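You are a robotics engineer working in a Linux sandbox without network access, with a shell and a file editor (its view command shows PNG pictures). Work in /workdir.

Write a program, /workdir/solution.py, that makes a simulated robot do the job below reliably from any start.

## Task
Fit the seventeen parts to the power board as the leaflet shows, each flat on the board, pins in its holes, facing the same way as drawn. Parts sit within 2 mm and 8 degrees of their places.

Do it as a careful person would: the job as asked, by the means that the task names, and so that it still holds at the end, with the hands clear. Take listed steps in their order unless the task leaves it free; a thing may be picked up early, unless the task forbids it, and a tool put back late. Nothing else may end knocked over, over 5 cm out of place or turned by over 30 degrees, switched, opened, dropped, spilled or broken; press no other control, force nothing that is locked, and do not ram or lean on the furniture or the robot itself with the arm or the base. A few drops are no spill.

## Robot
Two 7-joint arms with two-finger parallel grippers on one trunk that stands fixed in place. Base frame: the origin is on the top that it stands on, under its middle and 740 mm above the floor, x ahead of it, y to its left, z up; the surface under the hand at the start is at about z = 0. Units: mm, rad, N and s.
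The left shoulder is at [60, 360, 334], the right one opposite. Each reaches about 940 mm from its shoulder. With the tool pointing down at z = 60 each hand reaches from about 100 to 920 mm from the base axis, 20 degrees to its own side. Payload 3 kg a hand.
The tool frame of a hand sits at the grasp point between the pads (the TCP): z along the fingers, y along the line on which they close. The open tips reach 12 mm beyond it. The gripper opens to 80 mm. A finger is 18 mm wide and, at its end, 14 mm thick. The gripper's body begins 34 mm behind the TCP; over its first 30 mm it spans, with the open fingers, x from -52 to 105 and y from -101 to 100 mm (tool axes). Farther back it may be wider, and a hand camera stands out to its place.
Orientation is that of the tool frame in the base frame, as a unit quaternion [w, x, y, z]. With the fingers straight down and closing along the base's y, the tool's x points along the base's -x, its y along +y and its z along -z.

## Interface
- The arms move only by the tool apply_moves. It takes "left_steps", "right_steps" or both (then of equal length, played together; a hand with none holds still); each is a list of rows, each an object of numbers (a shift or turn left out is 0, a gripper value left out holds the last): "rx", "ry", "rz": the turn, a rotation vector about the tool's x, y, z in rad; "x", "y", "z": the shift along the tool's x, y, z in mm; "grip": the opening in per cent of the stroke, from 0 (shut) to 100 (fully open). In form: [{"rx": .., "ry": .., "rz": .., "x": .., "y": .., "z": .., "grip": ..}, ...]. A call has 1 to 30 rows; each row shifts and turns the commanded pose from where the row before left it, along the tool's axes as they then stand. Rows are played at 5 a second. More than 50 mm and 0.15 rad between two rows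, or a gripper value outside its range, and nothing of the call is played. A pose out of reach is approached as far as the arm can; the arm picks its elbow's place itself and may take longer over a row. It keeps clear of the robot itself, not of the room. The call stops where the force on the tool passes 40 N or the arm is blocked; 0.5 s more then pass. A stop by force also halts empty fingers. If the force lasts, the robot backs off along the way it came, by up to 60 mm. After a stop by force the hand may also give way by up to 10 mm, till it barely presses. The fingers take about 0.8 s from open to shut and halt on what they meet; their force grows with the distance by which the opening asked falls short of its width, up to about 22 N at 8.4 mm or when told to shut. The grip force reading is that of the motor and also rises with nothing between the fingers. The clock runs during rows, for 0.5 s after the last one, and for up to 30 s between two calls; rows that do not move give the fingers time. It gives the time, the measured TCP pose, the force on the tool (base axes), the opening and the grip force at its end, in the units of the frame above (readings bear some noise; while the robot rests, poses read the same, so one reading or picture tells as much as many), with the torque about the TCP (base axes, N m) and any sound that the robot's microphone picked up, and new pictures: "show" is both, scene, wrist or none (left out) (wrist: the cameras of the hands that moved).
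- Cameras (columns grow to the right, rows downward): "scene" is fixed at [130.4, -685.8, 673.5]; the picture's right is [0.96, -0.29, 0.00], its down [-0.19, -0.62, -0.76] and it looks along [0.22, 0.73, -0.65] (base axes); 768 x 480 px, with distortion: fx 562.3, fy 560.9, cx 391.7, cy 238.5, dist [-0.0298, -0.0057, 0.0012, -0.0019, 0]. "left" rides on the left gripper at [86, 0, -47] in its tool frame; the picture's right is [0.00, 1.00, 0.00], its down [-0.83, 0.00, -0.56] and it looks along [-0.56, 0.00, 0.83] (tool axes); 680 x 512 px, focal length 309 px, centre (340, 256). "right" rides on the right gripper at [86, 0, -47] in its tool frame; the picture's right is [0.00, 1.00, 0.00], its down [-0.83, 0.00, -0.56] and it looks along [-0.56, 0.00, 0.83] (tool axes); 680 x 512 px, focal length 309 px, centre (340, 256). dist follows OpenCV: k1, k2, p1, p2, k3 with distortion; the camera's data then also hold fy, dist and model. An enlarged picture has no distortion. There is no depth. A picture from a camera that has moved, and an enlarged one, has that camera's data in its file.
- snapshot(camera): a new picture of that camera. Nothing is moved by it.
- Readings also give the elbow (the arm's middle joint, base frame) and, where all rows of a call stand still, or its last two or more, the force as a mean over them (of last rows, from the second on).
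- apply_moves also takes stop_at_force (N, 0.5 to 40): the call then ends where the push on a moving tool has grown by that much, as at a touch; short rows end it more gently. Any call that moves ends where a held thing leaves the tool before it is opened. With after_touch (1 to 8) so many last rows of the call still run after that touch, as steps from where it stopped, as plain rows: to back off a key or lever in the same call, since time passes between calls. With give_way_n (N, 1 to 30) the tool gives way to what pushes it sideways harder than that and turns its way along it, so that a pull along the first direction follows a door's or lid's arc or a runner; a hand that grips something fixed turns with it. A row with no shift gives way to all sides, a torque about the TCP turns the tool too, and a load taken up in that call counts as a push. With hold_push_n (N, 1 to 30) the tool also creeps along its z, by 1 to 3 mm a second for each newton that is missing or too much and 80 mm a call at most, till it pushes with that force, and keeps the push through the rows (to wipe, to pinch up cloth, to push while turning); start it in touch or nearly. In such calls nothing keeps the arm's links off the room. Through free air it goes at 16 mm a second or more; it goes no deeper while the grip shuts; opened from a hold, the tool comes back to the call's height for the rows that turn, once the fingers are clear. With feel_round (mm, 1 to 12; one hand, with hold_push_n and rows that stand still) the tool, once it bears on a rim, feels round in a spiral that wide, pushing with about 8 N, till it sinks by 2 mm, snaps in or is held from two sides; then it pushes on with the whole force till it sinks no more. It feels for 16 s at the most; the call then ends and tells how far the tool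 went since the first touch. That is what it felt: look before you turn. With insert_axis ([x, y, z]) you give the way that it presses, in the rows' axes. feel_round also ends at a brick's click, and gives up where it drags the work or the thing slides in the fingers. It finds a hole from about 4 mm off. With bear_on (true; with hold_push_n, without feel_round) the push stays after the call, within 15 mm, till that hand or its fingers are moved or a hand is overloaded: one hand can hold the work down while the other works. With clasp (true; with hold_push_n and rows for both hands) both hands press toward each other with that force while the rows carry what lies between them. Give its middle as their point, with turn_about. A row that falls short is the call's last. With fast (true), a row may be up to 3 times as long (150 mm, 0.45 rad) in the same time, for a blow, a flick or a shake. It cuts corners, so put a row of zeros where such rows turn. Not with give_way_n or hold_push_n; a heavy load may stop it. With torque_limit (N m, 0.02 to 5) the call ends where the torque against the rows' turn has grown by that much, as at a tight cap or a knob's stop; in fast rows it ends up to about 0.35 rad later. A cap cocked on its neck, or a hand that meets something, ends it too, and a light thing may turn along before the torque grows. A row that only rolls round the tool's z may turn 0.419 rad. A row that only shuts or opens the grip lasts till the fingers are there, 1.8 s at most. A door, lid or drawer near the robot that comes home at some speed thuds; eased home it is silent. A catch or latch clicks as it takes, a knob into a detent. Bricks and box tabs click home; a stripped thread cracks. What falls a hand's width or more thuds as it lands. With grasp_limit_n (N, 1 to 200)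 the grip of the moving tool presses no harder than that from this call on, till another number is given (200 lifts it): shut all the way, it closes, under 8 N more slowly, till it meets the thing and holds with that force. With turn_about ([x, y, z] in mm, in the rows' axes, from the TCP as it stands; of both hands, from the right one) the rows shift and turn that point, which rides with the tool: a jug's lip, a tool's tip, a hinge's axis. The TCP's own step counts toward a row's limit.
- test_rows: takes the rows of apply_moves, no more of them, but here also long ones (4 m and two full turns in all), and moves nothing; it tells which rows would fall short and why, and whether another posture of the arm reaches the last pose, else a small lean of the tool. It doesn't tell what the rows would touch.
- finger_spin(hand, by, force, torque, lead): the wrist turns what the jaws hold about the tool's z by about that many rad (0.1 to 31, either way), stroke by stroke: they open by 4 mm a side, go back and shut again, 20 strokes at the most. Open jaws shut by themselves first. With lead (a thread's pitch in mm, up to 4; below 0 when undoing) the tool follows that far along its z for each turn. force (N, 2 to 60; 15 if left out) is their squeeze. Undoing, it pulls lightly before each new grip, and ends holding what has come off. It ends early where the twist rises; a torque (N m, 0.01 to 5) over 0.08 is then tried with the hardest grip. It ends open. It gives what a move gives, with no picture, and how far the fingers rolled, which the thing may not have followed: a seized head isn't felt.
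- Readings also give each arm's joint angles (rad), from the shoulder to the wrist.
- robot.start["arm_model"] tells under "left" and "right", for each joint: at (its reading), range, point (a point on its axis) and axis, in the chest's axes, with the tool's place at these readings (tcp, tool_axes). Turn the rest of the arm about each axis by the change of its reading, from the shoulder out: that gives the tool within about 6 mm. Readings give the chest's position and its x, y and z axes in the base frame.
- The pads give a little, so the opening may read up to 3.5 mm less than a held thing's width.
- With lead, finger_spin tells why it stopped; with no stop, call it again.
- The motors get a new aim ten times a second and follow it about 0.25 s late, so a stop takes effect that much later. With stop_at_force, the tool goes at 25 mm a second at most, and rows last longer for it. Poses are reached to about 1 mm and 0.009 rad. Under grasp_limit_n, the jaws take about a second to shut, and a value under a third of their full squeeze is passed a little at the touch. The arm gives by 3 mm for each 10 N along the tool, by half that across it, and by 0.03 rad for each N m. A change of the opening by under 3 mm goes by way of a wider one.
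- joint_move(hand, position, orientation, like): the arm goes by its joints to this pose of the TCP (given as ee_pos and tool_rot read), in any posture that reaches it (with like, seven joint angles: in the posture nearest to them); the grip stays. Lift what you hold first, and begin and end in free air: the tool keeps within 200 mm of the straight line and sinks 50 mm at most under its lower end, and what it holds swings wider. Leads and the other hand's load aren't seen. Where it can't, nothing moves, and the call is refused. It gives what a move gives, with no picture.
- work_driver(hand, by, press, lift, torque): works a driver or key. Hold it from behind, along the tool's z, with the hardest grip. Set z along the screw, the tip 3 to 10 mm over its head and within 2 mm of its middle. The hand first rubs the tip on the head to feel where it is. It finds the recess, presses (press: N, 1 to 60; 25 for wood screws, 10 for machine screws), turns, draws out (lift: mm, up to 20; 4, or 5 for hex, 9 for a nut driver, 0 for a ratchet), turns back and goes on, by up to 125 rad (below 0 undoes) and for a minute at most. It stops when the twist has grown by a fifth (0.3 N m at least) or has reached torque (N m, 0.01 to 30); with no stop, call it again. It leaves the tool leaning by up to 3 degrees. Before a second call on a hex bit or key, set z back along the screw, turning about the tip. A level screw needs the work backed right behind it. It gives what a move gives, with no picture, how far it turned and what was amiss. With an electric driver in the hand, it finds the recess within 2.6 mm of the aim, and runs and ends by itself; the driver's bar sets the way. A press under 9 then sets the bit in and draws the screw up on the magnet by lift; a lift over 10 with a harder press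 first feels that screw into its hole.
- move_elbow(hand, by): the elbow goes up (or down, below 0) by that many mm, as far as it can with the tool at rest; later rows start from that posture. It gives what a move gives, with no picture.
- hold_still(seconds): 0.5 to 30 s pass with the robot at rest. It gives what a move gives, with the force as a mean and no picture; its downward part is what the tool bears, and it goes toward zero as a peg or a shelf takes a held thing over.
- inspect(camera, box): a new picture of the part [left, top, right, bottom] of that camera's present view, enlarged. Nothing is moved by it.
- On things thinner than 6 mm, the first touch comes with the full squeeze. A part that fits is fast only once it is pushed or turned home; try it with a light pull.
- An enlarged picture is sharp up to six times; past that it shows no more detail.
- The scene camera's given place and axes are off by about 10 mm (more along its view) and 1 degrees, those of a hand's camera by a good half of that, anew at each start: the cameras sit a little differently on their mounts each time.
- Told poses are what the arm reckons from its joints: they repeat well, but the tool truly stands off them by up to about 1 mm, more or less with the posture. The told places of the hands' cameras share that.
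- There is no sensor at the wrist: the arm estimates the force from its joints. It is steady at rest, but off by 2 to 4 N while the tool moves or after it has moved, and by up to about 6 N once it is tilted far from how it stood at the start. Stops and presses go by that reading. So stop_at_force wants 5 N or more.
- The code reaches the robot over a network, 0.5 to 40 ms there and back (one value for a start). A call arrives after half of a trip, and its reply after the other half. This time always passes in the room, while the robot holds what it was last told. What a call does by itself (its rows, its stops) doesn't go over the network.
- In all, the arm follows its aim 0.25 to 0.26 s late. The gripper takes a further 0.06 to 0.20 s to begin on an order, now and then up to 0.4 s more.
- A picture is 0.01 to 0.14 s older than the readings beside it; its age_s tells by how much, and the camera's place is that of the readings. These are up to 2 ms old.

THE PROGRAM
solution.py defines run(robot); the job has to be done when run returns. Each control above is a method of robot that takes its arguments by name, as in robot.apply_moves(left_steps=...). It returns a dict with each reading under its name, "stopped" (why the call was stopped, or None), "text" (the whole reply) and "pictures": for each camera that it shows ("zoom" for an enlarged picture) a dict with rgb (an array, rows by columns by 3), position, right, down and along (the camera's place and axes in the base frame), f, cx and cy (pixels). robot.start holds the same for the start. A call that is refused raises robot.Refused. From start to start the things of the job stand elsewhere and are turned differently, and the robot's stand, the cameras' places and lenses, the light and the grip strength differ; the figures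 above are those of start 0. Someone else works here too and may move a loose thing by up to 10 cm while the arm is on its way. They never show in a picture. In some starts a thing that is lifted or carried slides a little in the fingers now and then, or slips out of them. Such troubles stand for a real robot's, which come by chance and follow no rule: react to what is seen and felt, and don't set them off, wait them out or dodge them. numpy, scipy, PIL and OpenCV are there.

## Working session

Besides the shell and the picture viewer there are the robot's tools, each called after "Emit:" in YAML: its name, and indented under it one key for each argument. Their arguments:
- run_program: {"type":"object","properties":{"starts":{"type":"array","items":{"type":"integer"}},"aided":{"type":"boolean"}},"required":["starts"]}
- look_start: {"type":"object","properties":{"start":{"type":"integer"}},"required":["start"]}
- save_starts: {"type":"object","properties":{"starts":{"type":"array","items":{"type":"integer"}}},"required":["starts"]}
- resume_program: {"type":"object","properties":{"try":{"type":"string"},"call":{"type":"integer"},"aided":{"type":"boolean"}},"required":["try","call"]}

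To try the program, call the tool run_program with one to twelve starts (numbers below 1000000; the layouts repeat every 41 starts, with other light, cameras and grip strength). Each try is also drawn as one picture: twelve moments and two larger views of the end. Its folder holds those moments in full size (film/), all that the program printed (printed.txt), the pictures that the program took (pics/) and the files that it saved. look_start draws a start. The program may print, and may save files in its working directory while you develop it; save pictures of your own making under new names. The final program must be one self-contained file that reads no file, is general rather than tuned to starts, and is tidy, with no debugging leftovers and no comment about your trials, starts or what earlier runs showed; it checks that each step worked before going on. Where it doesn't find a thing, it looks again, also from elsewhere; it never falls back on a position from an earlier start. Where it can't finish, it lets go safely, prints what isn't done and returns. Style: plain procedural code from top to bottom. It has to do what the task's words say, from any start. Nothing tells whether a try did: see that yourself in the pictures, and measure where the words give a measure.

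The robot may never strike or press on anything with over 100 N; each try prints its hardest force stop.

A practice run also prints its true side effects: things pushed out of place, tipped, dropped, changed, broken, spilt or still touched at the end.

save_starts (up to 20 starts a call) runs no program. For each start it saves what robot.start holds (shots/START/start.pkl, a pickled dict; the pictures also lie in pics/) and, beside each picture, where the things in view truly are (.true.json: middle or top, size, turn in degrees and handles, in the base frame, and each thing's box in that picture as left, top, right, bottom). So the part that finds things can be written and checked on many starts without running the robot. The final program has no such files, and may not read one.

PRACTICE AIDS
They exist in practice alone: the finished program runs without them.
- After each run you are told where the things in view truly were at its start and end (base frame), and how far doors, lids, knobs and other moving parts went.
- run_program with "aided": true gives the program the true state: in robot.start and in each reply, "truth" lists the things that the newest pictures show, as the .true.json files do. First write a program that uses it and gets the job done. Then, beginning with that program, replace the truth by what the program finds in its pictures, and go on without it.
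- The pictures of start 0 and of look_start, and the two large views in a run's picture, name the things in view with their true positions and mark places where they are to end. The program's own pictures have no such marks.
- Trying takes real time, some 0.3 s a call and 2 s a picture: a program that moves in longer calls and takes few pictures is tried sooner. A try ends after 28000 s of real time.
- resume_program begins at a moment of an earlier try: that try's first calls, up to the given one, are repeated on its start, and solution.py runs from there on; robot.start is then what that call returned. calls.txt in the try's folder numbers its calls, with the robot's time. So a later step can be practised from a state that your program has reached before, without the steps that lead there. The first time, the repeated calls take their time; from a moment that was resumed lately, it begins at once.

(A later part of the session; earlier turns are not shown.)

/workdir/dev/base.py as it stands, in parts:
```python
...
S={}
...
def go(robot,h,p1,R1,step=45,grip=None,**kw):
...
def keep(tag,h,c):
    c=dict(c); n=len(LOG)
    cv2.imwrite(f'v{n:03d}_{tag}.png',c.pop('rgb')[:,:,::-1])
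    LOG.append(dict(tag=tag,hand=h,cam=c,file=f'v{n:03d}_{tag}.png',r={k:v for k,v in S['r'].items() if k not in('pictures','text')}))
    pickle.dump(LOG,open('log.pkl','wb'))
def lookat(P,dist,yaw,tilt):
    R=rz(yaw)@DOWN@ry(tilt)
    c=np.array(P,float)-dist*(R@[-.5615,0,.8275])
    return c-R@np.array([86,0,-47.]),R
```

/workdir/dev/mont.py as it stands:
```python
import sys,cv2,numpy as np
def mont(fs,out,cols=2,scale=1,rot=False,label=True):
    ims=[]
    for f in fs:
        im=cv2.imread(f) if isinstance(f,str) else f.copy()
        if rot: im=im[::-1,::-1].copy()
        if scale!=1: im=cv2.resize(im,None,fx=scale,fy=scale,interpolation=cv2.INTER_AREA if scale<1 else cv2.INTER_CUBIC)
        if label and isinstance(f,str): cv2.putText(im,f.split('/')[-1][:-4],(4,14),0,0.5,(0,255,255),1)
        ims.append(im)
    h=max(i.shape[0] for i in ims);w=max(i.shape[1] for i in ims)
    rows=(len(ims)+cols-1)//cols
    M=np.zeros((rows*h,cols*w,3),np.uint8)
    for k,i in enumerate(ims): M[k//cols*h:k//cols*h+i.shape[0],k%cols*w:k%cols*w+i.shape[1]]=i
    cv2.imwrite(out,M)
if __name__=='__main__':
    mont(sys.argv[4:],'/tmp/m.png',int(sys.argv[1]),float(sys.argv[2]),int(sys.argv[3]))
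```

```bash
cd /workdir && cat > /tmp/a.py <<'E'
import json,numpy as np,cv2,collections
np.set_printoptions(suppress=True,precision=1,linewidth=160)
def ray(s,uv):
    c=json.load(open(f'shots/{s}/pics/000_scene.json'))
    K=np.array([[c['f'],0,c['cx']],[0,c['fy'],c['cy']],[0,0,1]])
    x,y=cv2.undistortPoints(np.array([[uv]],float),K,np.array(c['dist']))[0,0]
    d=x*np.array(c['right'])+y*np.array(c['down'])+c['along'];return np.array(c['position']),d/np.linalg.norm(d)
def tri(rs):
    A=sum(np.eye(3)-np.outer(d,d) for p,d in rs);b=sum((np.eye(3)-np.outer(d,d))@p for p,d in rs);X=np.linalg.solve(A,b)
    return X,np.array([np.linalg.norm(np.cross(X-p,d)) for p,d in rs])
print(tri([ray(3,(390,297)),ray(2,(360,366)),ray(4,(403,335)),ray(6,(389,354))]))
C=collections.defaultdict(list);dm=[]
for s in range(12):
    t={}
    for c in ('scene','left','right'):
        for th in json.load(open(f'shots/{s}/pics/000_{c}.true.json'))['things']: t[(th['name'],tuple(th['centre']))]=th
    P=np.array([k[1] for k in t if k[0]!='leaflet']);print(s,P.min(0),P.max(0),np.hypot(P[:,0]-60,abs(P[:,1])-360).min().round(),np.hypot(P[:,0],P[:,1]).min().round(),[v for k,v in t.items() if v['size'][0]>50 or v['size'][1]>50])
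    for th in t.values(): C[th['name']].append(str(th['tilt'])+('^' if th['foot_top_z'][0]>5 else ''))
for k,v in C.items(): print(k,dict(collections.Counter(v)))
E
python3 /tmp/a.py; ls runs/005_start0/film
```

```text
(array([77.7, -0. , 86.5]), array([18.4, 15. , 14.9, 16.1]))
0 [ 171. -327.    6.] [474. 476.  32.] 143.0 185.0 []
1 [ 121. -332.    5.] [387. 472.  18.] 139.0 121.0 []
2 [ 196. -243.    5.] [436. 522.  18.] 159.0 214.0 []
3 [ 163. -418.    6.] [434. 362.  25.] 129.0 195.0 []
4 [  83. -445.    6.] [358. 184.  21.] 139.0 89.0 []
5 [ 183. -374.    6.] [460. 428.  18.] 154.0 186.0 []
6 [ 180. -296.    6.] [471. 387.  18.] 138.0 193.0 []
7 [ 163. -383.    6.] [458. 431.  22.] 158.0 190.0 []
8 [ 189. -389.    6.] [431. 407.  18.] 191.0 197.0 []
9 [ 168. -499.    6.] [472. 288.  19.] 151.0 185.0 []
10 [ 147. -342.    6.] [450. 409.  26.] 199.0 167.0 []
11 [ 167. -756.    6.] [465.  -6.  24.] 125.0 220.0 []
heat sink {'68': 1, '90': 18, '90^': 1, '1': 1, '62': 1, '60': 1, '113': 1}
transformer {'0': 11, '90': 1}
striped relay {'99': 1, '0': 27, '90': 6, '0^': 1}
terminal block {'90': 31, '180': 1, '106': 2, '41': 1}
can capacitor {'90': 21, '1^': 1, '52': 1}
ring choke {'0': 11, '94': 1}
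film capacitor {'90': 21, '13': 1, '47': 1, '0^': 1}
round buzzer {'0': 12}
wide white socket {'161': 1, '180': 9, '90': 1, '0^': 1}
small red socket {'90': 1, '180': 2}
00_0s.png
01_15s.png
02_28s.png
03_34s.png
04_46s.png
05_58s.png
06_72s.png
07_85s.png
08_98s.png
09_104s.png
10_119s.png
11_126s.png
```

View /workdir/runs/005_start0/film.png

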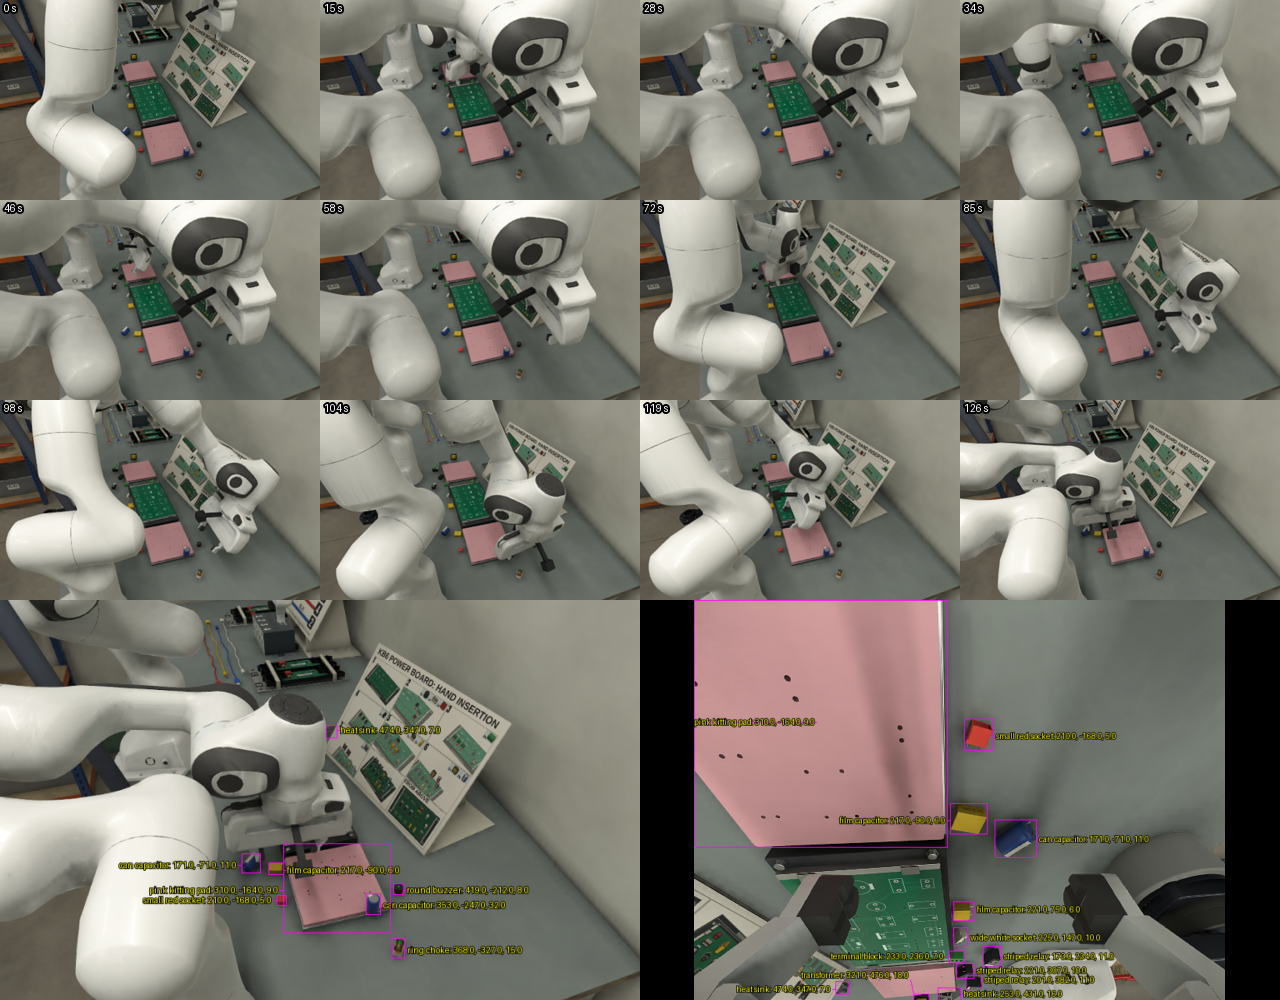

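```bash
cd /workdir && python3 dev/mont.py 2 1 0 shots/{8,9,10,11}/pics/000_scene.png; python3 -c "
import pickle
for s in range(12):
    d=pickle.load(open(f'shots/{s}/start.pkl','rb'));print(s,d['left_ee_pos'],d['right_ee_pos'],d['chest position'],d['arm_model']['left']['point'][0],d['pictures']['left']['f'],d['pictures']['right']['f'],'dist' in d['pictures']['left'],d['pictures']['scene']['f'])
"
```

```text
0 [412.7, 485.6, 352.5] [557.6, 50.9, 320.2] [-0.0, 0.1, 333.9] [60.0, 360.0, 0.0] 308.7 308.7 False 562.3
1 [464.6, 311.7, 316.9] [577.0, -150.9, 342.1] [0.0, -0.0, 333.8] [60.0, 360.0, 0.0] 308.7 308.7 False 553.0
2 [521.6, 349.6, 306.9] [672.9, -180.1, 287.0] [-0.0, -0.1, 334.0] [60.0, 360.0, 0.0] 308.7 308.7 False 576.3
3 [560.3, 189.9, 336.8] [524.7, -210.9, 274.3] [-0.1, 0.0, 333.9] [60.0, 360.0, 0.0] 308.7 308.7 False 533.4
4 [557.9, -42.9, 346.2] [422.4, -522.3, 293.1] [0.0, -0.0, 334.0] [60.0, 360.0, 0.0] 308.7 308.7 False 474.5
5 [625.3, 251.4, 281.6] [582.5, -243.2, 243.8] [-0.0, -0.0, 333.9] [60.0, 360.0, 0.0] 308.7 308.7 False 588.8
6 [538.2, 338.9, 280.6] [537.7, -157.1, 299.2] [-0.1, -0.1, 333.9] [60.0, 360.0, 0.0] 308.7 308.7 False 496.9
7 [517.3, 357.0, 254.2] [541.9, -131.9, 345.0] [-0.1, -0.1, 334.1] [60.0, 360.0, 0.0] 308.7 308.7 False 486.7
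8 [544.4, 393.6, 244.7] [546.4, -122.5, 279.3] [-0.2, 0.1, 333.9] [60.0, 360.0, 0.0] 308.7 308.7 False 546.2
9 [561.0, 199.3, 327.8] [607.5, -204.0, 333.9] [-0.2, 0.1, 334.0] [60.0, 360.0, 0.0] 308.7 308.7 False 342.7
10 [497.3, 451.3, 247.3] [570.0, -43.9, 337.5] [-0.2, 0.1, 333.8] [60.0, 360.0, 0.0] 308.7 308.7 False 630.5
11 [553.4, -83.7, 274.9] [68.3, -779.9, 293.1] [-0.0, -0.0, 334.0] [60.0, 360.0, 0.0] 308.7 308.7 False 540.3
```

View /tmp/m.png

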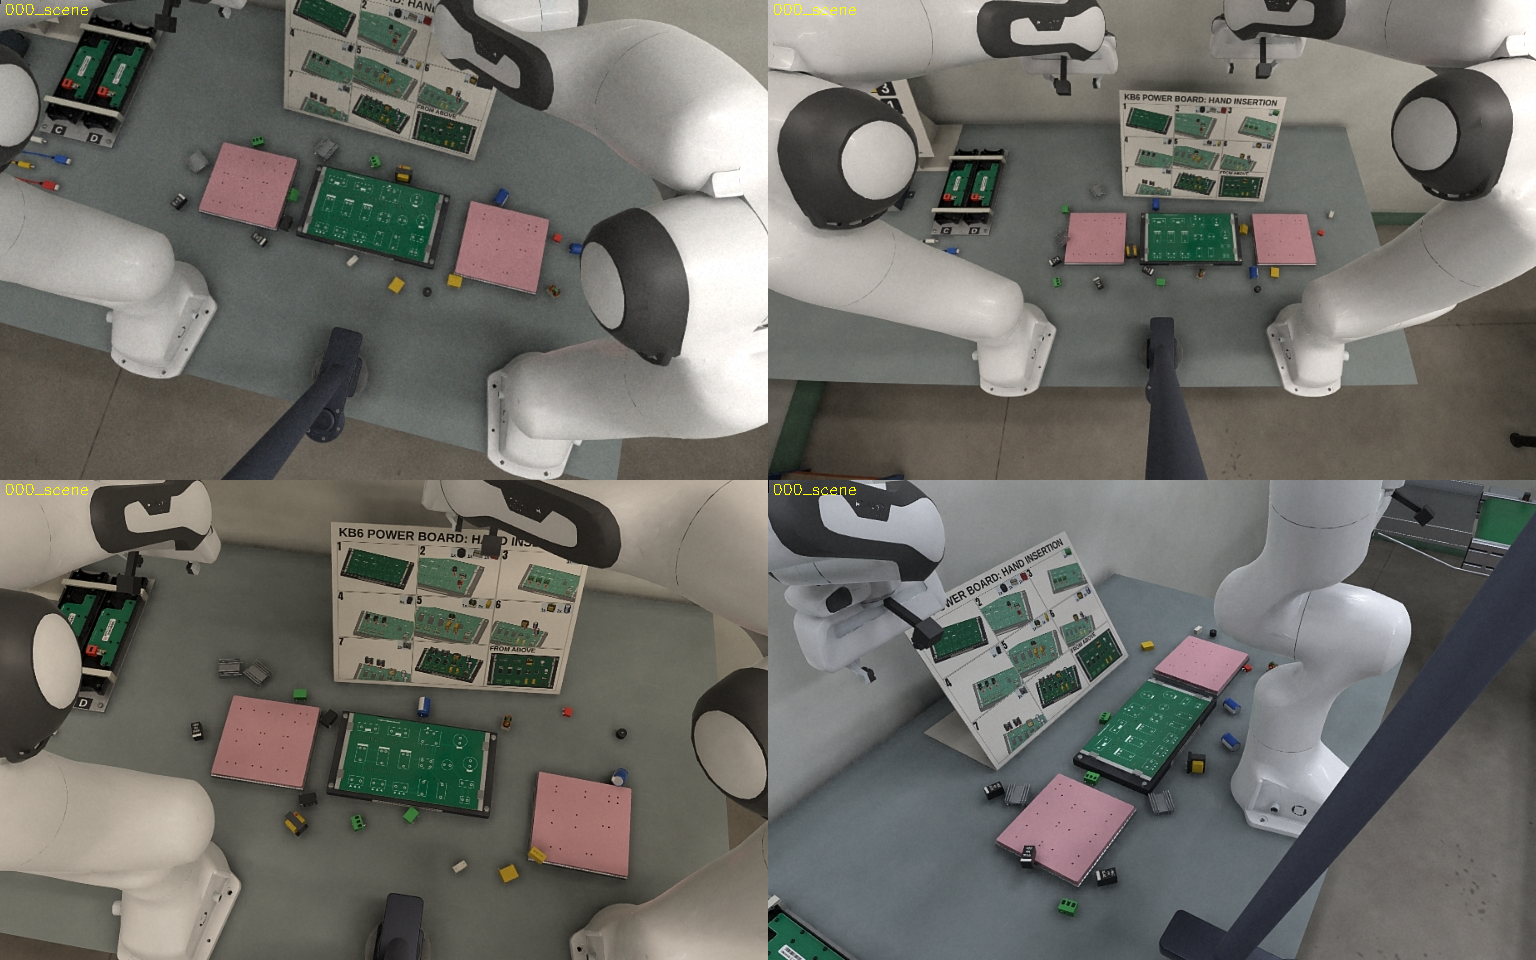

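```bash
cd /workdir && cat > /tmp/a.py <<'E'
import json
for s in range(12):
    t={}
    for c in ('scene','left','right'):
        for th in json.load(open(f'shots/{s}/pics/000_{c}.true.json'))['things']: t[(th['name'],tuple(th['centre']))]=th
    for th in t.values():
        if th['foot_top_z'][0]>3 or th['tilt'] not in (0,90,180): print(s,{k:v for k,v in th.items() if k!='box'})
E
python3 /tmp/a.py
```

```text
0 {'name': 'heat sink', 'centre': [253.0, 431.0, 16.0], 'size': [35.0, 14.0, 42.0], 'yaw': 28.0, 'tilt': 68, 'foot_top_z': [-2.0, 35.0]}
0 {'name': 'striped relay', 'centre': [221.0, 307.0, 10.0], 'size': [16.0, 29.0, 22.0], 'yaw': -38.0, 'tilt': 99, 'foot_top_z': [0.0, 19.0]}
0 {'name': 'can capacitor', 'centre': [353.0, -247.0, 32.0], 'size': [22.0, 22.0, 36.0], 'yaw': -155.0, 'tilt': 1, 'foot_top_z': [13.0, 50.0]}
0 {'name': 'wide white socket', 'centre': [225.0, 147.0, 10.0], 'size': [22.0, 10.0, 17.0], 'yaw': 64.0, 'tilt': 161, 'foot_top_z': [0.0, 20.0]}
2 {'name': 'terminal block', 'centre': [240.0, 290.0, 9.0], 'size': [23.0, 13.0, 22.0], 'yaw': -175.0, 'tilt': 106, 'foot_top_z': [0.0, 19.0]}
2 {'name': 'film capacitor', 'centre': [248.0, -35.0, 13.0], 'size': [12.0, 26.0, 26.0], 'yaw': -25.0, 'tilt': 13, 'foot_top_z': [-1.0, 26.0]}
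3 {'name': 'heat sink', 'centre': [315.0, 279.0, 25.0], 'size': [35.0, 14.0, 42.0], 'yaw': 58.0, 'tilt': 90, 'foot_top_z': [18.0, 32.0]}
4 {'name': 'heat sink', 'centre': [282.0, 71.0, 21.0], 'size': [35.0, 14.0, 42.0], 'yaw': -17.0, 'tilt': 1, 'foot_top_z': [0.0, 43.0]}
4 {'name': 'terminal block', 'centre': [305.0, 158.0, 9.0], 'size': [23.0, 13.0, 22.0], 'yaw': 75.0, 'tilt': 106, 'foot_top_z': [0.0, 18.0]}
6 {'name': 'heat sink', 'centre': [438.0, 345.0, 16.0], 'size': [35.0, 14.0, 42.0], 'yaw': -70.0, 'tilt': 62, 'foot_top_z': [-2.0, 34.0]}
6 {'name': 'ring choke', 'centre': [363.0, -173.0, 7.0], 'size': [23.0, 16.0, 30.0], 'yaw': 179.0, 'tilt': 94, 'foot_top_z': [-2.0, 17.0]}
7 {'name': 'heat sink', 'centre': [199.0, 92.0, 15.0], 'size': [35.0, 14.0, 42.0], 'yaw': -108.0, 'tilt': 60, 'foot_top_z': [-2.0, 31.0]}
7 {'name': 'wide white socket', 'centre': [228.0, -165.0, 22.0], 'size': [22.0, 10.0, 17.0], 'yaw': -140.0, 'tilt': 0, 'foot_top_z': [14.0, 31.0]}
8 {'name': 'terminal block', 'centre': [316.0, 188.0, 9.0], 'size': [23.0, 13.0, 22.0], 'yaw': 180.0, 'tilt': 41, 'foot_top_z': [-3.0, 21.0]}
9 {'name': 'heat sink', 'centre': [311.0, 275.0, 19.0], 'size': [35.0, 14.0, 42.0], 'yaw': -150.0, 'tilt': 113, 'foot_top_z': [0.0, 38.0]}
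9 {'name': 'film capacitor', 'centre': [343.0, -236.0, 10.0], 'size': [12.0, 26.0, 26.0], 'yaw': 79.0, 'tilt': 47, 'foot_top_z': [-3.0, 23.0]}
10 {'name': 'can capacitor', 'centre': [343.0, -338.0, 16.0], 'size': [22.0, 22.0, 36.0], 'yaw': 173.0, 'tilt': 52, 'foot_top_z': [-5.0, 38.0]}
10 {'name': 'film capacitor', 'centre': [181.0, -200.0, 26.0], 'size': [12.0, 26.0, 26.0], 'yaw': 149.0, 'tilt': 0, 'foot_top_z': [14.0, 39.0]}
11 {'name': 'striped relay', 'centre': [322.0, -34.0, 24.0], 'size': [16.0, 29.0, 22.0], 'yaw': 27.0, 'tilt': 0, 'foot_top_z': [14.0, 35.0]}
```

```bash
cd /workdir && cat > dev/kin.py <<'E'
import numpy as np
from scipy.spatial.transform import Rotation as Rot
LOW = np.array([-2.862, -1.728, -2.862, 0.105, -2.862, -0.576, -3.648])
HIGH = np.array([2.862, 1.728, 2.862, 3.037, 2.862, 3.124, 2.077])
SIDE={'left':1,'right':-1}
CHAIN=[((0,0,0),2),((0,0,0),1),((0,0,316),2),((82.5,0,0),1),((-82.5,0,384),2),((0,0,0),1),((-88,0,207.1),2)]
def links(hand,q):
    q=np.asarray(q,float)
    T=np.eye(4);T[:3,3]=[60,360*SIDE[hand],334]
    out=[]
    for i,(off,ax) in enumerate(CHAIN):
        a=q[...,i]*(-SIDE[hand] if ax==2 else 1)
        M=np.zeros(q.shape[:-1]+(4,4));j,k=(ax+1)%3,(ax+2)%3
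        M[...,j,j]=M[...,k,k]=np.cos(a);M[...,k,j]=np.sin(a);M[...,j,k]=-np.sin(a);M[...,ax,ax]=M[...,3,3]=1;M[...,:3,3]=off
        T=T@M;out.append(T)
    return np.stack(out,-3)
E
cat dev/base.py dev/kin.py > solution.py; cat >> solution.py <<'E'
def snap(robot,h,tag):
    keep(tag,h,robot.snapshot(camera=h)['pictures'][h])
def jm(robot,h,q):
    T=links(h,q)[-1];x,y,z,w=Rot.from_matrix(T[:3,:3]).as_quat();t0=time.time();c=S['r']['clock']
    try:
        S['r']=r=robot.joint_move(hand=h,position=T[:3,3].tolist(),orientation=[w,x,y,z],like=list(q))
        print('jm',h,q,r[h+'_joint angles'],T[:3,3].round(1),r[h+'_ee_pos'],r['stopped'],round(r['clock']-c,1),round(time.time()-t0,1),[l for l in r['text'].split('\n') if not l.startswith(('left','right','chest','clock'))])
    except robot.Refused as e: print('refused',q,e,time.time()-t0)
def rel(robot,h,d,n=1,**kw):
    t0=time.time();c=S['r']['clock']
    S['r']=r=robot.apply_moves(**{h+'_steps':[d]*n},**kw)
    print('  rows',d,n,r[h+'_joint angles'],r[h+'_ee_pos'],r[h+'_tool_rot'],r['stopped'],round(r['clock']-c,1),round(time.time()-t0,1),[l for l in r['text'].split('\n') if not l.startswith(('left','right','chest','clock'))])
def run(robot):
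    S['r']=robot.start
    print(time.time())
    for h in SIDE:
        rel(robot,h,dict(z=-30),3)
        jm(robot,h,[-.6,-.3,0,2.0,0,1.44,0])
    h='left'
    jm(robot,h,[.8,0,0,2.3,0,.84,.8])
    for i in range(3): rel(robot,h,dict(z=0))
    for i in range(3): rel(robot,h,dict(x=.3))
    for i in range(3): rel(robot,h,dict(x=-.3))
    rel(robot,h,dict(z=30),3)
    rel(robot,h,dict(z=0))
    rel(robot,h,dict(z=-30),3)
    jm(robot,h,[.8,0,0,2.3,0,.84,-3.2])
    jm(robot,h,[-.3,-1.1,1.5,2.7,1.2,1.2,0])
    rel(robot,h,dict(z=0),5)
    rel(robot,h,dict(z=20),3)
    rel(robot,h,dict(z=-20),3)
    jm(robot,h,[1.4,-1.1,-1.5,2.7,-1.2,1.2,0])
    rel(robot,h,dict(z=20),3)
    rel(robot,h,dict(z=-20),3)
    jm(robot,h,[.8,0,0,2.0,0,1.14,.8])
    t0=time.time();r=robot.test_rows(left_steps=[dict(x=100),dict(x=100),dict(x=100),dict(x=100)]);print(r,time.time()-t0)
    r=robot.test_rows(left_steps=[dict(x=10)]);print(r)
    go(robot,h,*lookat([20,0,60],380,-170,-10));snap(robot,h,'stand')
    go(robot,h,*lookat([20,0,60],380,-140,-10));snap(robot,h,'stand')
    print(time.time())
E
```

```text
(no output)
```

Emit:
run_program:
  starts: [0,4,11]
  aided: true

```text
start 0: the program ran to its end; ended at 51 s after 32 calls; force stops 0; side effects: none; picture: runs/006_start0/film.png
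truly, at the start (base frame, mm): heat sink middle [253.0, 431.0, 16.0], turned 28.0 degrees; heat sink middle [474.0, 347.0, 7.0], turned 95.0 degrees; transformer middle [321.0, 476.0, 18.0], turned -9.0 degrees; striped relay middle [221.0, 307.0, 10.0], turned -38.0 degrees; striped relay middle [201.0, 382.0, 11.0], turned -106.0 degrees; striped relay middle [173.0, 234.0, 11.0], turned -25.0 degrees; terminal block middle [359.0, 227.0, 7.0], turned 32.0 degrees; terminal block middle [201.0, 418.0, 7.0], turned 86.0 degrees; terminal block middle [233.0, 236.0, 7.0], turned -13.0 degrees; can capacitor middle [171.0, -71.0, 11.0], turned -46.0 degrees; can capacitor middle [353.0, -247.0, 32.0], turned -155.0 degrees; ring choke middle [368.0, -327.0, 15.0], turned 51.0 degrees; film capacitor middle [217.0, -90.0, 6.0], turned 90.0 degrees; film capacitor middle [221.0, 75.0, 6.0], turned 116.0 degrees; round buzzer middle [419.0, -212.0, 8.0], turned -76.0 degrees; wide white socket middle [225.0, 147.0, 10.0], turned 64.0 degrees
truly, at the end (base frame, mm): heat sink middle [253.0, 431.0, 16.0], turned 28.0 degrees; heat sink middle [474.0, 347.0, 7.0], turned 95.0 degrees; transformer middle [321.0, 476.0, 18.0], turned -9.0 degrees; striped relay middle [221.0, 307.0, 10.0], turned -38.0 degrees; striped relay middle [201.0, 382.0, 11.0], turned -106.0 degrees; striped relay middle [173.0, 234.0, 11.0], turned -25.0 degrees; terminal block middle [359.0, 227.0, 7.0], turned 32.0 degrees; terminal block middle [201.0, 418.0, 7.0], turned 86.0 degrees; terminal block middle [233.0, 236.0, 7.0], turned -13.0 degrees; can capacitor middle [171.0, -71.0, 11.0], turned -46.0 degrees; can capacitor middle [353.0, -247.0, 32.0], turned -155.0 degrees; ring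 choke middle [368.0, -327.0, 15.0], turned 51.0 degrees; film capacitor middle [217.0, -90.0, 6.0], turned 90.0 degrees; film capacitor middle [221.0, 75.0, 6.0], turned 116.0 degrees; round buzzer middle [419.0, -212.0, 8.0], turned -76.0 degrees; wide white socket middle [225.0, 147.0, 10.0], turned 64.0 degrees
reach', 'every row is in reach': '', 'truth': [{'name': 'heat sink', 'centre': [253.0, 431.0, 16.0], 'size': [35.0, 14.0, 42.0], 'yaw': 28.0, 'tilt': 68, 'foot_top_z': [-2.0, 35.0]}, {'name': 'heat sink', 'centre': [474.0, 347.0, 7.0], 'size': [35.0, 14.0, 42.0], 'yaw': 95.0, 'tilt': 90, 'foot_top_z': [0.0, 14.0]}, {'name': 'transformer', 'centre': [321.0, 476.0, 18.0], 'size': [35.0, 26.0, 36.0], 'yaw': -9.0, 'tilt': 0, 'foot_top_z': [0.0, 36.0]}, {'name': 'striped relay', 'centre': [221.0, 307.0, 10.0], 'size': [16.0, 29.0, 22.0], 'yaw': -38.0, 'tilt': 99, 'foot_top_z': [0.0, 19.0]}, {'name': 'striped relay', 'centre': [201.0, 382.0, 11.0], 'size': [16.0, 29.0, 22.0], 'yaw': -106.0, 'tilt': 0, 'foot_top_z': [0.0, 22.0]}, {'name': 'striped relay', 'centre': [173.0, 234.0, 11.0], 'size': [16.0, 29.0, 22.0], 'yaw': -25.0, 'tilt': 0, 'foot_top_z': [0.0, 22.0]}, {'name': 'terminal block', 'centre': [359.0, 227.0, 7.0], 'size': [23.0, 13.0, 22.0], 'yaw': 32.0, 'tilt': 90, 'foot_top_z': [0.0, 13.0]}, {'name': 'terminal block', 'centre': [201.0, 418.0, 7.0], 'size': [23.0, 13.0, 22.0], 'yaw': 86.0, 'tilt': 90, 'foot_top_z': [0.0, 13.0]}, {'name': 'terminal block', 'centre': [233.0, 236.0, 7.0], 'size': [23.0, 13.0, 22.0], 'yaw': -13.0, 'tilt': 90, 'foot_top_z': [0.0, 13.0]}, {'name': 'can capacitor', 'centre': [171.0, -71.0, 11.0], 'size': [22.0, 22.0, 36.0], 'yaw': -46.0, 'tilt': 90, 'foot_top_z': [-3.0, 26.0]}, {'name': 'can capacitor', 'centre': [353.0, -247.0, 32.0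], 'size': [22.0, 22.0, 36.0], 'yaw': -155.0, 'tilt': 1, 'foot_top_z': [13.0, 50.0]}, {'name': 'ring choke', 'centre': [368.0, -327.0, 15.0], 'size': [23.0, 16.0, 30.0], 'yaw': 51.0, 'tilt': 0, 'foot_top_z': [0.0, 30.0]}, {'name': 'film capacitor', 'centre': [217.0, -90.0, 6.0], 'size': [12.0, 26.0, 26.0], 'yaw': 90.0, 'tilt': 90, 'foot_top_z': [0.0, 12.0]}, {'name': 'film capacitor', 'centre': [221.0, 75.0, 6.0], 'size': [12.0, 26.0, 26.0], 'yaw': 116.0, 'tilt': 90, 'foot_top_z': [0.0, 12.0]}, {'name': 'round buzzer', 'centre': [419.0, -212.0, 8.0], 'size': [17.0, 17.0, 16.0], 'yaw': -76.0, 'tilt': 0, 'foot_top_z': [0.0, 17.0]}, {'name': 'wide white socket', 'centre': [225.0, 147.0, 10.0], 'size': [22.0, 10.0, 17.0], 'yaw': 64.0, 'tilt': 161, 'foot_top_z': [0.0, 20.0]}], 'pictures': {}}
go left [189.3  29.8 301.3] err [0.13 1.35 0.33] [-0.0048  0.0033  0.0042] 49.9 [-0.9, -0.9, -0.4]
go left [151.7 110.5 301.3] err [0.73 0.22 0.63] [-0.0054 -0.0042 -0.002 ] 51.3 [-2.9, 0.0, 1.0]
1798036726.406916

start 4: the program ran to its end; ended at 49 s after 32 calls; force stops 1, the hardest at 40 N; side effects: none; picture: runs/006_start4/film.png
truly, at the start (base frame, mm): heat sink middle [98.0, 132.0, 7.0], turned 145.0 degrees; heat sink middle [282.0, 71.0, 21.0], turned -17.0 degrees; transformer middle [83.0, -31.0, 18.0], turned -56.0 degrees; striped relay middle [316.0, -7.0, 11.0], turned -71.0 degrees; striped relay middle [327.0, 108.0, 11.0], turned 165.0 degrees; terminal block middle [358.0, 184.0, 7.0], turned -72.0 degrees; terminal block middle [305.0, 158.0, 9.0], turned 75.0 degrees; terminal block middle [128.0, 84.0, 7.0], turned 162.0 degrees; can capacitor middle [106.0, -173.0, 11.0], turned -89.0 degrees; can capacitor middle [335.0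, -268.0, 11.0], turned 57.0 degrees; ring choke middle [217.0, -445.0, 15.0], turned -37.0 degrees; film capacitor middle [330.0, -430.0, 6.0], turned -161.0 degrees; film capacitor middle [321.0, -70.0, 6.0], turned 167.0 degrees; round buzzer middle [327.0, -136.0, 8.0], turned 21.0 degrees; wide white socket middle [93.0, -225.0, 9.0], turned -76.0 degrees; small red socket middle [180.0, -237.0, 9.0], turned -37.0 degrees
truly, at the end (base frame, mm): heat sink middle [98.0, 132.0, 7.0], turned 145.0 degrees; heat sink middle [282.0, 71.0, 21.0], turned -17.0 degrees; transformer middle [83.0, -31.0, 18.0], turned -56.0 degrees; striped relay middle [316.0, -7.0, 11.0], turned -71.0 degrees; striped relay middle [354.0, 274.0, 11.0], turned 152.0 degrees; terminal block middle [358.0, 184.0, 7.0], turned -72.0 degrees; terminal block middle [305.0, 158.0, 9.0], turned 75.0 degrees; terminal block middle [128.0, 84.0, 7.0], turned 162.0 degrees; can capacitor middle [106.0, -173.0, 11.0], turned -89.0 degrees; can capacitor middle [335.0, -268.0, 11.0], turned 57.0 degrees; ring choke middle [217.0, -445.0, 15.0], turned -37.0 degrees; film capacitor middle [330.0, -430.0, 6.0], turned -161.0 degrees; film capacitor middle [321.0, -70.0, 6.0], turned 167.0 degrees; round buzzer middle [327.0, -136.0, 8.0], turned 21.0 degrees; wide white socket middle [93.0, -225.0, 9.0], turned -76.0 degrees; small red socket middle [180.0, -237.0, 9.0], turned -37.0 degrees
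 'every row is in reach': '', 'truth': [{'name': 'heat sink', 'centre': [98.0, 132.0, 7.0], 'size': [35.0, 14.0, 42.0], 'yaw': 145.0, 'tilt': 90, 'foot_top_z': [0.0, 14.0]}, {'name': 'heat sink', 'centre': [282.0, 71.0, 21.0], 'size': [35.0, 14.0, 42.0], 'yaw': -17.0, 'tilt': 1, 'foot_top_z': [0.0, 43.0]}, {'name': 'transformer', 'centre': [83.0, -31.0, 18.0], 'size': [35.0, 26.0, 36.0], 'yaw': -56.0, 'tilt': 0, 'foot_top_z': [0.0, 36.0]}, {'name': 'striped relay', 'centre': [316.0, -7.0, 11.0], 'size': [16.0, 29.0, 22.0], 'yaw': -71.0, 'tilt': 0, 'foot_top_z': [0.0, 22.0]}, {'name': 'striped relay', 'centre': [327.0, 108.0, 11.0], 'size': [16.0, 29.0, 22.0], 'yaw': 165.0, 'tilt': 0, 'foot_top_z': [0.0, 22.0]}, {'name': 'terminal block', 'centre': [358.0, 184.0, 7.0], 'size': [23.0, 13.0, 22.0], 'yaw': -72.0, 'tilt': 90, 'foot_top_z': [0.0, 13.0]}, {'name': 'terminal block', 'centre': [305.0, 158.0, 9.0], 'size': [23.0, 13.0, 22.0], 'yaw': 75.0, 'tilt': 106, 'foot_top_z': [0.0, 18.0]}, {'name': 'terminal block', 'centre': [128.0, 84.0, 7.0], 'size': [23.0, 13.0, 22.0], 'yaw': 162.0, 'tilt': 90, 'foot_top_z': [0.0, 13.0]}, {'name': 'can capacitor', 'centre': [106.0, -173.0, 11.0], 'size': [22.0, 22.0, 36.0], 'yaw': -89.0, 'tilt': 90, 'foot_top_z': [-2.0, 24.0]}, {'name': 'can capacitor', 'centre': [335.0, -268.0, 11.0], 'size': [22.0, 22.0, 36.0], 'yaw': 57.0, 'tilt': 90, 'foot_top_z': [0.0, 22.0]}, {'name': 'ring choke', 'centre': [217.0, -445.0, 15.0], 'size': [23.0, 16.0, 30.0], 'yaw': -37.0, 'tilt': 0, 'foot_top_z': [0.0, 30.0]}, {'name': 'film capacitor', 'centre': [330.0, -430.0, 6.0], 'size': [12.0, 26.0, 26.0], 'yaw': -161.0, 'tilt': 90, 'foot_top_z': [0.0, 12.0]}, {'name': 'film capacitor', 'centre': [321.0, -70.0, 6.0], 'size': [12.0, 26.0, 26.0], 'yaw': 167.0,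 'tilt': 90, 'foot_top_z': [0.0, 12.0]}, {'name': 'round buzzer', 'centre': [327.0, -136.0, 8.0], 'size': [17.0, 17.0, 16.0], 'yaw': 21.0, 'tilt': 0, 'foot_top_z': [0.0, 17.0]}, {'name': 'wide white socket', 'centre': [93.0, -225.0, 9.0], 'size': [22.0, 10.0, 17.0], 'yaw': -76.0, 'tilt': 180, 'foot_top_z': [0.0, 18.0]}, {'name': 'small red socket', 'centre': [180.0, -237.0, 9.0], 'size': [14.0, 10.0, 17.0], 'yaw': -37.0, 'tilt': 180, 'foot_top_z': [0.0, 18.0]}], 'pictures': {}}
go left [189.3  29.8 301.3] err [-0.67 -0.65  0.03] [-0.0071  0.001  -0.0018] 47.5 [0.2, -1.0, 1.2]
go left [151.7 110.5 301.3] err [0.03 0.52 0.13] [ 0.001  -0.0041 -0.0007] 48.8 [-0.7, -1.5, 0.0]
1798036724.2289438

start 11: the program ran to its end; ended at 52 s after 32 calls; force stops 0; side effects: none; picture: runs/006_start11/film.png
truly, at the start (base frame, mm): heat sink middle [208.0, -232.0, 7.0], turned 42.0 degrees; heat sink middle [427.0, -130.0, 7.0], turned 28.0 degrees; transformer middle [197.0, -335.0, 18.0], turned 22.0 degrees; striped relay middle [209.0, -68.0, 11.0], turned -46.0 degrees; striped relay middle [322.0, -34.0, 24.0], turned 27.0 degrees; striped relay middle [465.0, -116.0, 11.0], turned -27.0 degrees; terminal block middle [411.0, -369.0, 7.0], turned 106.0 degrees; terminal block middle [341.0, -222.0, 7.0], turned -174.0 degrees; terminal block middle [232.0, -6.0, 7.0], turned 12.0 degrees; can capacitor middle [207.0, -522.0, 11.0], turned 61.0 degrees; can capacitor middle [167.0, -424.0, 11.0], turned -15.0 degrees; ring choke middle [176.0, -682.0, 15.0], turned -15.0 degrees; film capacitor middle [173.0, -630.0, 6.0], turned -66.0 degrees; film capacitor middle [463.0, -633.0, 6.0], turned 140.0 degrees; round buzzer middle [353.0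, -756.0, 8.0], turned 117.0 degrees; wide white socket middle [393.0, -755.0, 9.0], turned 81.0 degrees
truly, at the end (base frame, mm): heat sink middle [208.0, -232.0, 7.0], turned 42.0 degrees; transformer middle [197.0, -335.0, 18.0], turned 22.0 degrees; striped relay middle [209.0, -68.0, 11.0], turned -46.0 degrees; striped relay middle [322.0, -34.0, 24.0], turned 27.0 degrees; terminal block middle [341.0, -222.0, 7.0], turned -174.0 degrees; terminal block middle [232.0, -6.0, 7.0], turned 12.0 degrees; can capacitor middle [207.0, -522.0, 11.0], turned 61.0 degrees; can capacitor middle [167.0, -424.0, 11.0], turned -15.0 degrees; ring choke middle [176.0, -682.0, 15.0], turned -15.0 degrees; film capacitor middle [173.0, -630.0, 6.0], turned -66.0 degrees; film capacitor middle [463.0, -633.0, 6.0], turned 140.0 degrees; round buzzer middle [353.0, -756.0, 8.0], turned 117.0 degrees; wide white socket middle [393.0, -755.0, 9.0], turned 81.0 degrees; small red socket middle [230.0, -665.0, 5.0], turned -30.0 degrees; pink kitting pad middle [315.0, -118.0, 9.0], turned -90.0 degrees
ry row is in reach': '', 'truth': [{'name': 'heat sink', 'centre': [208.0, -232.0, 7.0], 'size': [35.0, 14.0, 42.0], 'yaw': 42.0, 'tilt': 90, 'foot_top_z': [0.0, 14.0]}, {'name': 'heat sink', 'centre': [427.0, -130.0, 7.0], 'size': [35.0, 14.0, 42.0], 'yaw': 28.0, 'tilt': 90, 'foot_top_z': [0.0, 14.0]}, {'name': 'transformer', 'centre': [197.0, -335.0, 18.0], 'size': [35.0, 26.0, 36.0], 'yaw': 22.0, 'tilt': 90, 'foot_top_z': [0.0, 35.0]}, {'name': 'striped relay', 'centre': [209.0, -68.0, 11.0], 'size': [16.0, 29.0, 22.0], 'yaw': -46.0, 'tilt': 0, 'foot_top_z': [0.0, 22.0]}, {'name': 'striped relay', 'centre': [322.0, -34.0, 24.0], 'size': [16.0, 29.0, 22.0], 'yaw': 27.0, 'tilt':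 0, 'foot_top_z': [14.0, 35.0]}, {'name': 'striped relay', 'centre': [465.0, -116.0, 11.0], 'size': [16.0, 29.0, 22.0], 'yaw': -27.0, 'tilt': 0, 'foot_top_z': [0.0, 22.0]}, {'name': 'terminal block', 'centre': [411.0, -369.0, 7.0], 'size': [23.0, 13.0, 22.0], 'yaw': 106.0, 'tilt': 90, 'foot_top_z': [0.0, 13.0]}, {'name': 'terminal block', 'centre': [341.0, -222.0, 7.0], 'size': [23.0, 13.0, 22.0], 'yaw': -174.0, 'tilt': 90, 'foot_top_z': [0.0, 13.0]}, {'name': 'terminal block', 'centre': [232.0, -6.0, 7.0], 'size': [23.0, 13.0, 22.0], 'yaw': 12.0, 'tilt': 90, 'foot_top_z': [0.0, 13.0]}, {'name': 'can capacitor', 'centre': [207.0, -522.0, 11.0], 'size': [22.0, 22.0, 36.0], 'yaw': 61.0, 'tilt': 90, 'foot_top_z': [0.0, 22.0]}, {'name': 'can capacitor', 'centre': [167.0, -424.0, 11.0], 'size': [22.0, 22.0, 36.0], 'yaw': -15.0, 'tilt': 90, 'foot_top_z': [0.0, 22.0]}, {'name': 'ring choke', 'centre': [176.0, -682.0, 15.0], 'size': [23.0, 16.0, 30.0], 'yaw': -15.0, 'tilt': 0, 'foot_top_z': [0.0, 30.0]}, {'name': 'film capacitor', 'centre': [173.0, -630.0, 6.0], 'size': [12.0, 26.0, 26.0], 'yaw': -66.0, 'tilt': 90, 'foot_top_z': [0.0, 12.0]}, {'name': 'film capacitor', 'centre': [463.0, -633.0, 6.0], 'size': [12.0, 26.0, 26.0], 'yaw': 140.0, 'tilt': 90, 'foot_top_z': [0.0, 12.0]}, {'name': 'round buzzer', 'centre': [353.0, -756.0, 8.0], 'size': [17.0, 17.0, 16.0], 'yaw': 117.0, 'tilt': 0, 'foot_top_z': [0.0, 17.0]}, {'name': 'wide white socket', 'centre': [393.0, -755.0, 9.0], 'size': [22.0, 10.0, 17.0], 'yaw': 81.0, 'tilt': 180, 'foot_top_z': [0.0, 18.0]}], 'pictures': {}}
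go left [189.3  29.8 301.3] err [-0.37  1.05  0.53] [-0.0019 -0.0045  0.0059] 50.6 [0.5, 0.3, -0.5]
go left [151.7 110.5 301.3] err [-0.57  0.02  0.53] [ 0.0008  0.0004 -0.0089] 52.0 [1.7, -0.3, -0.9]
1798036726.660422
```

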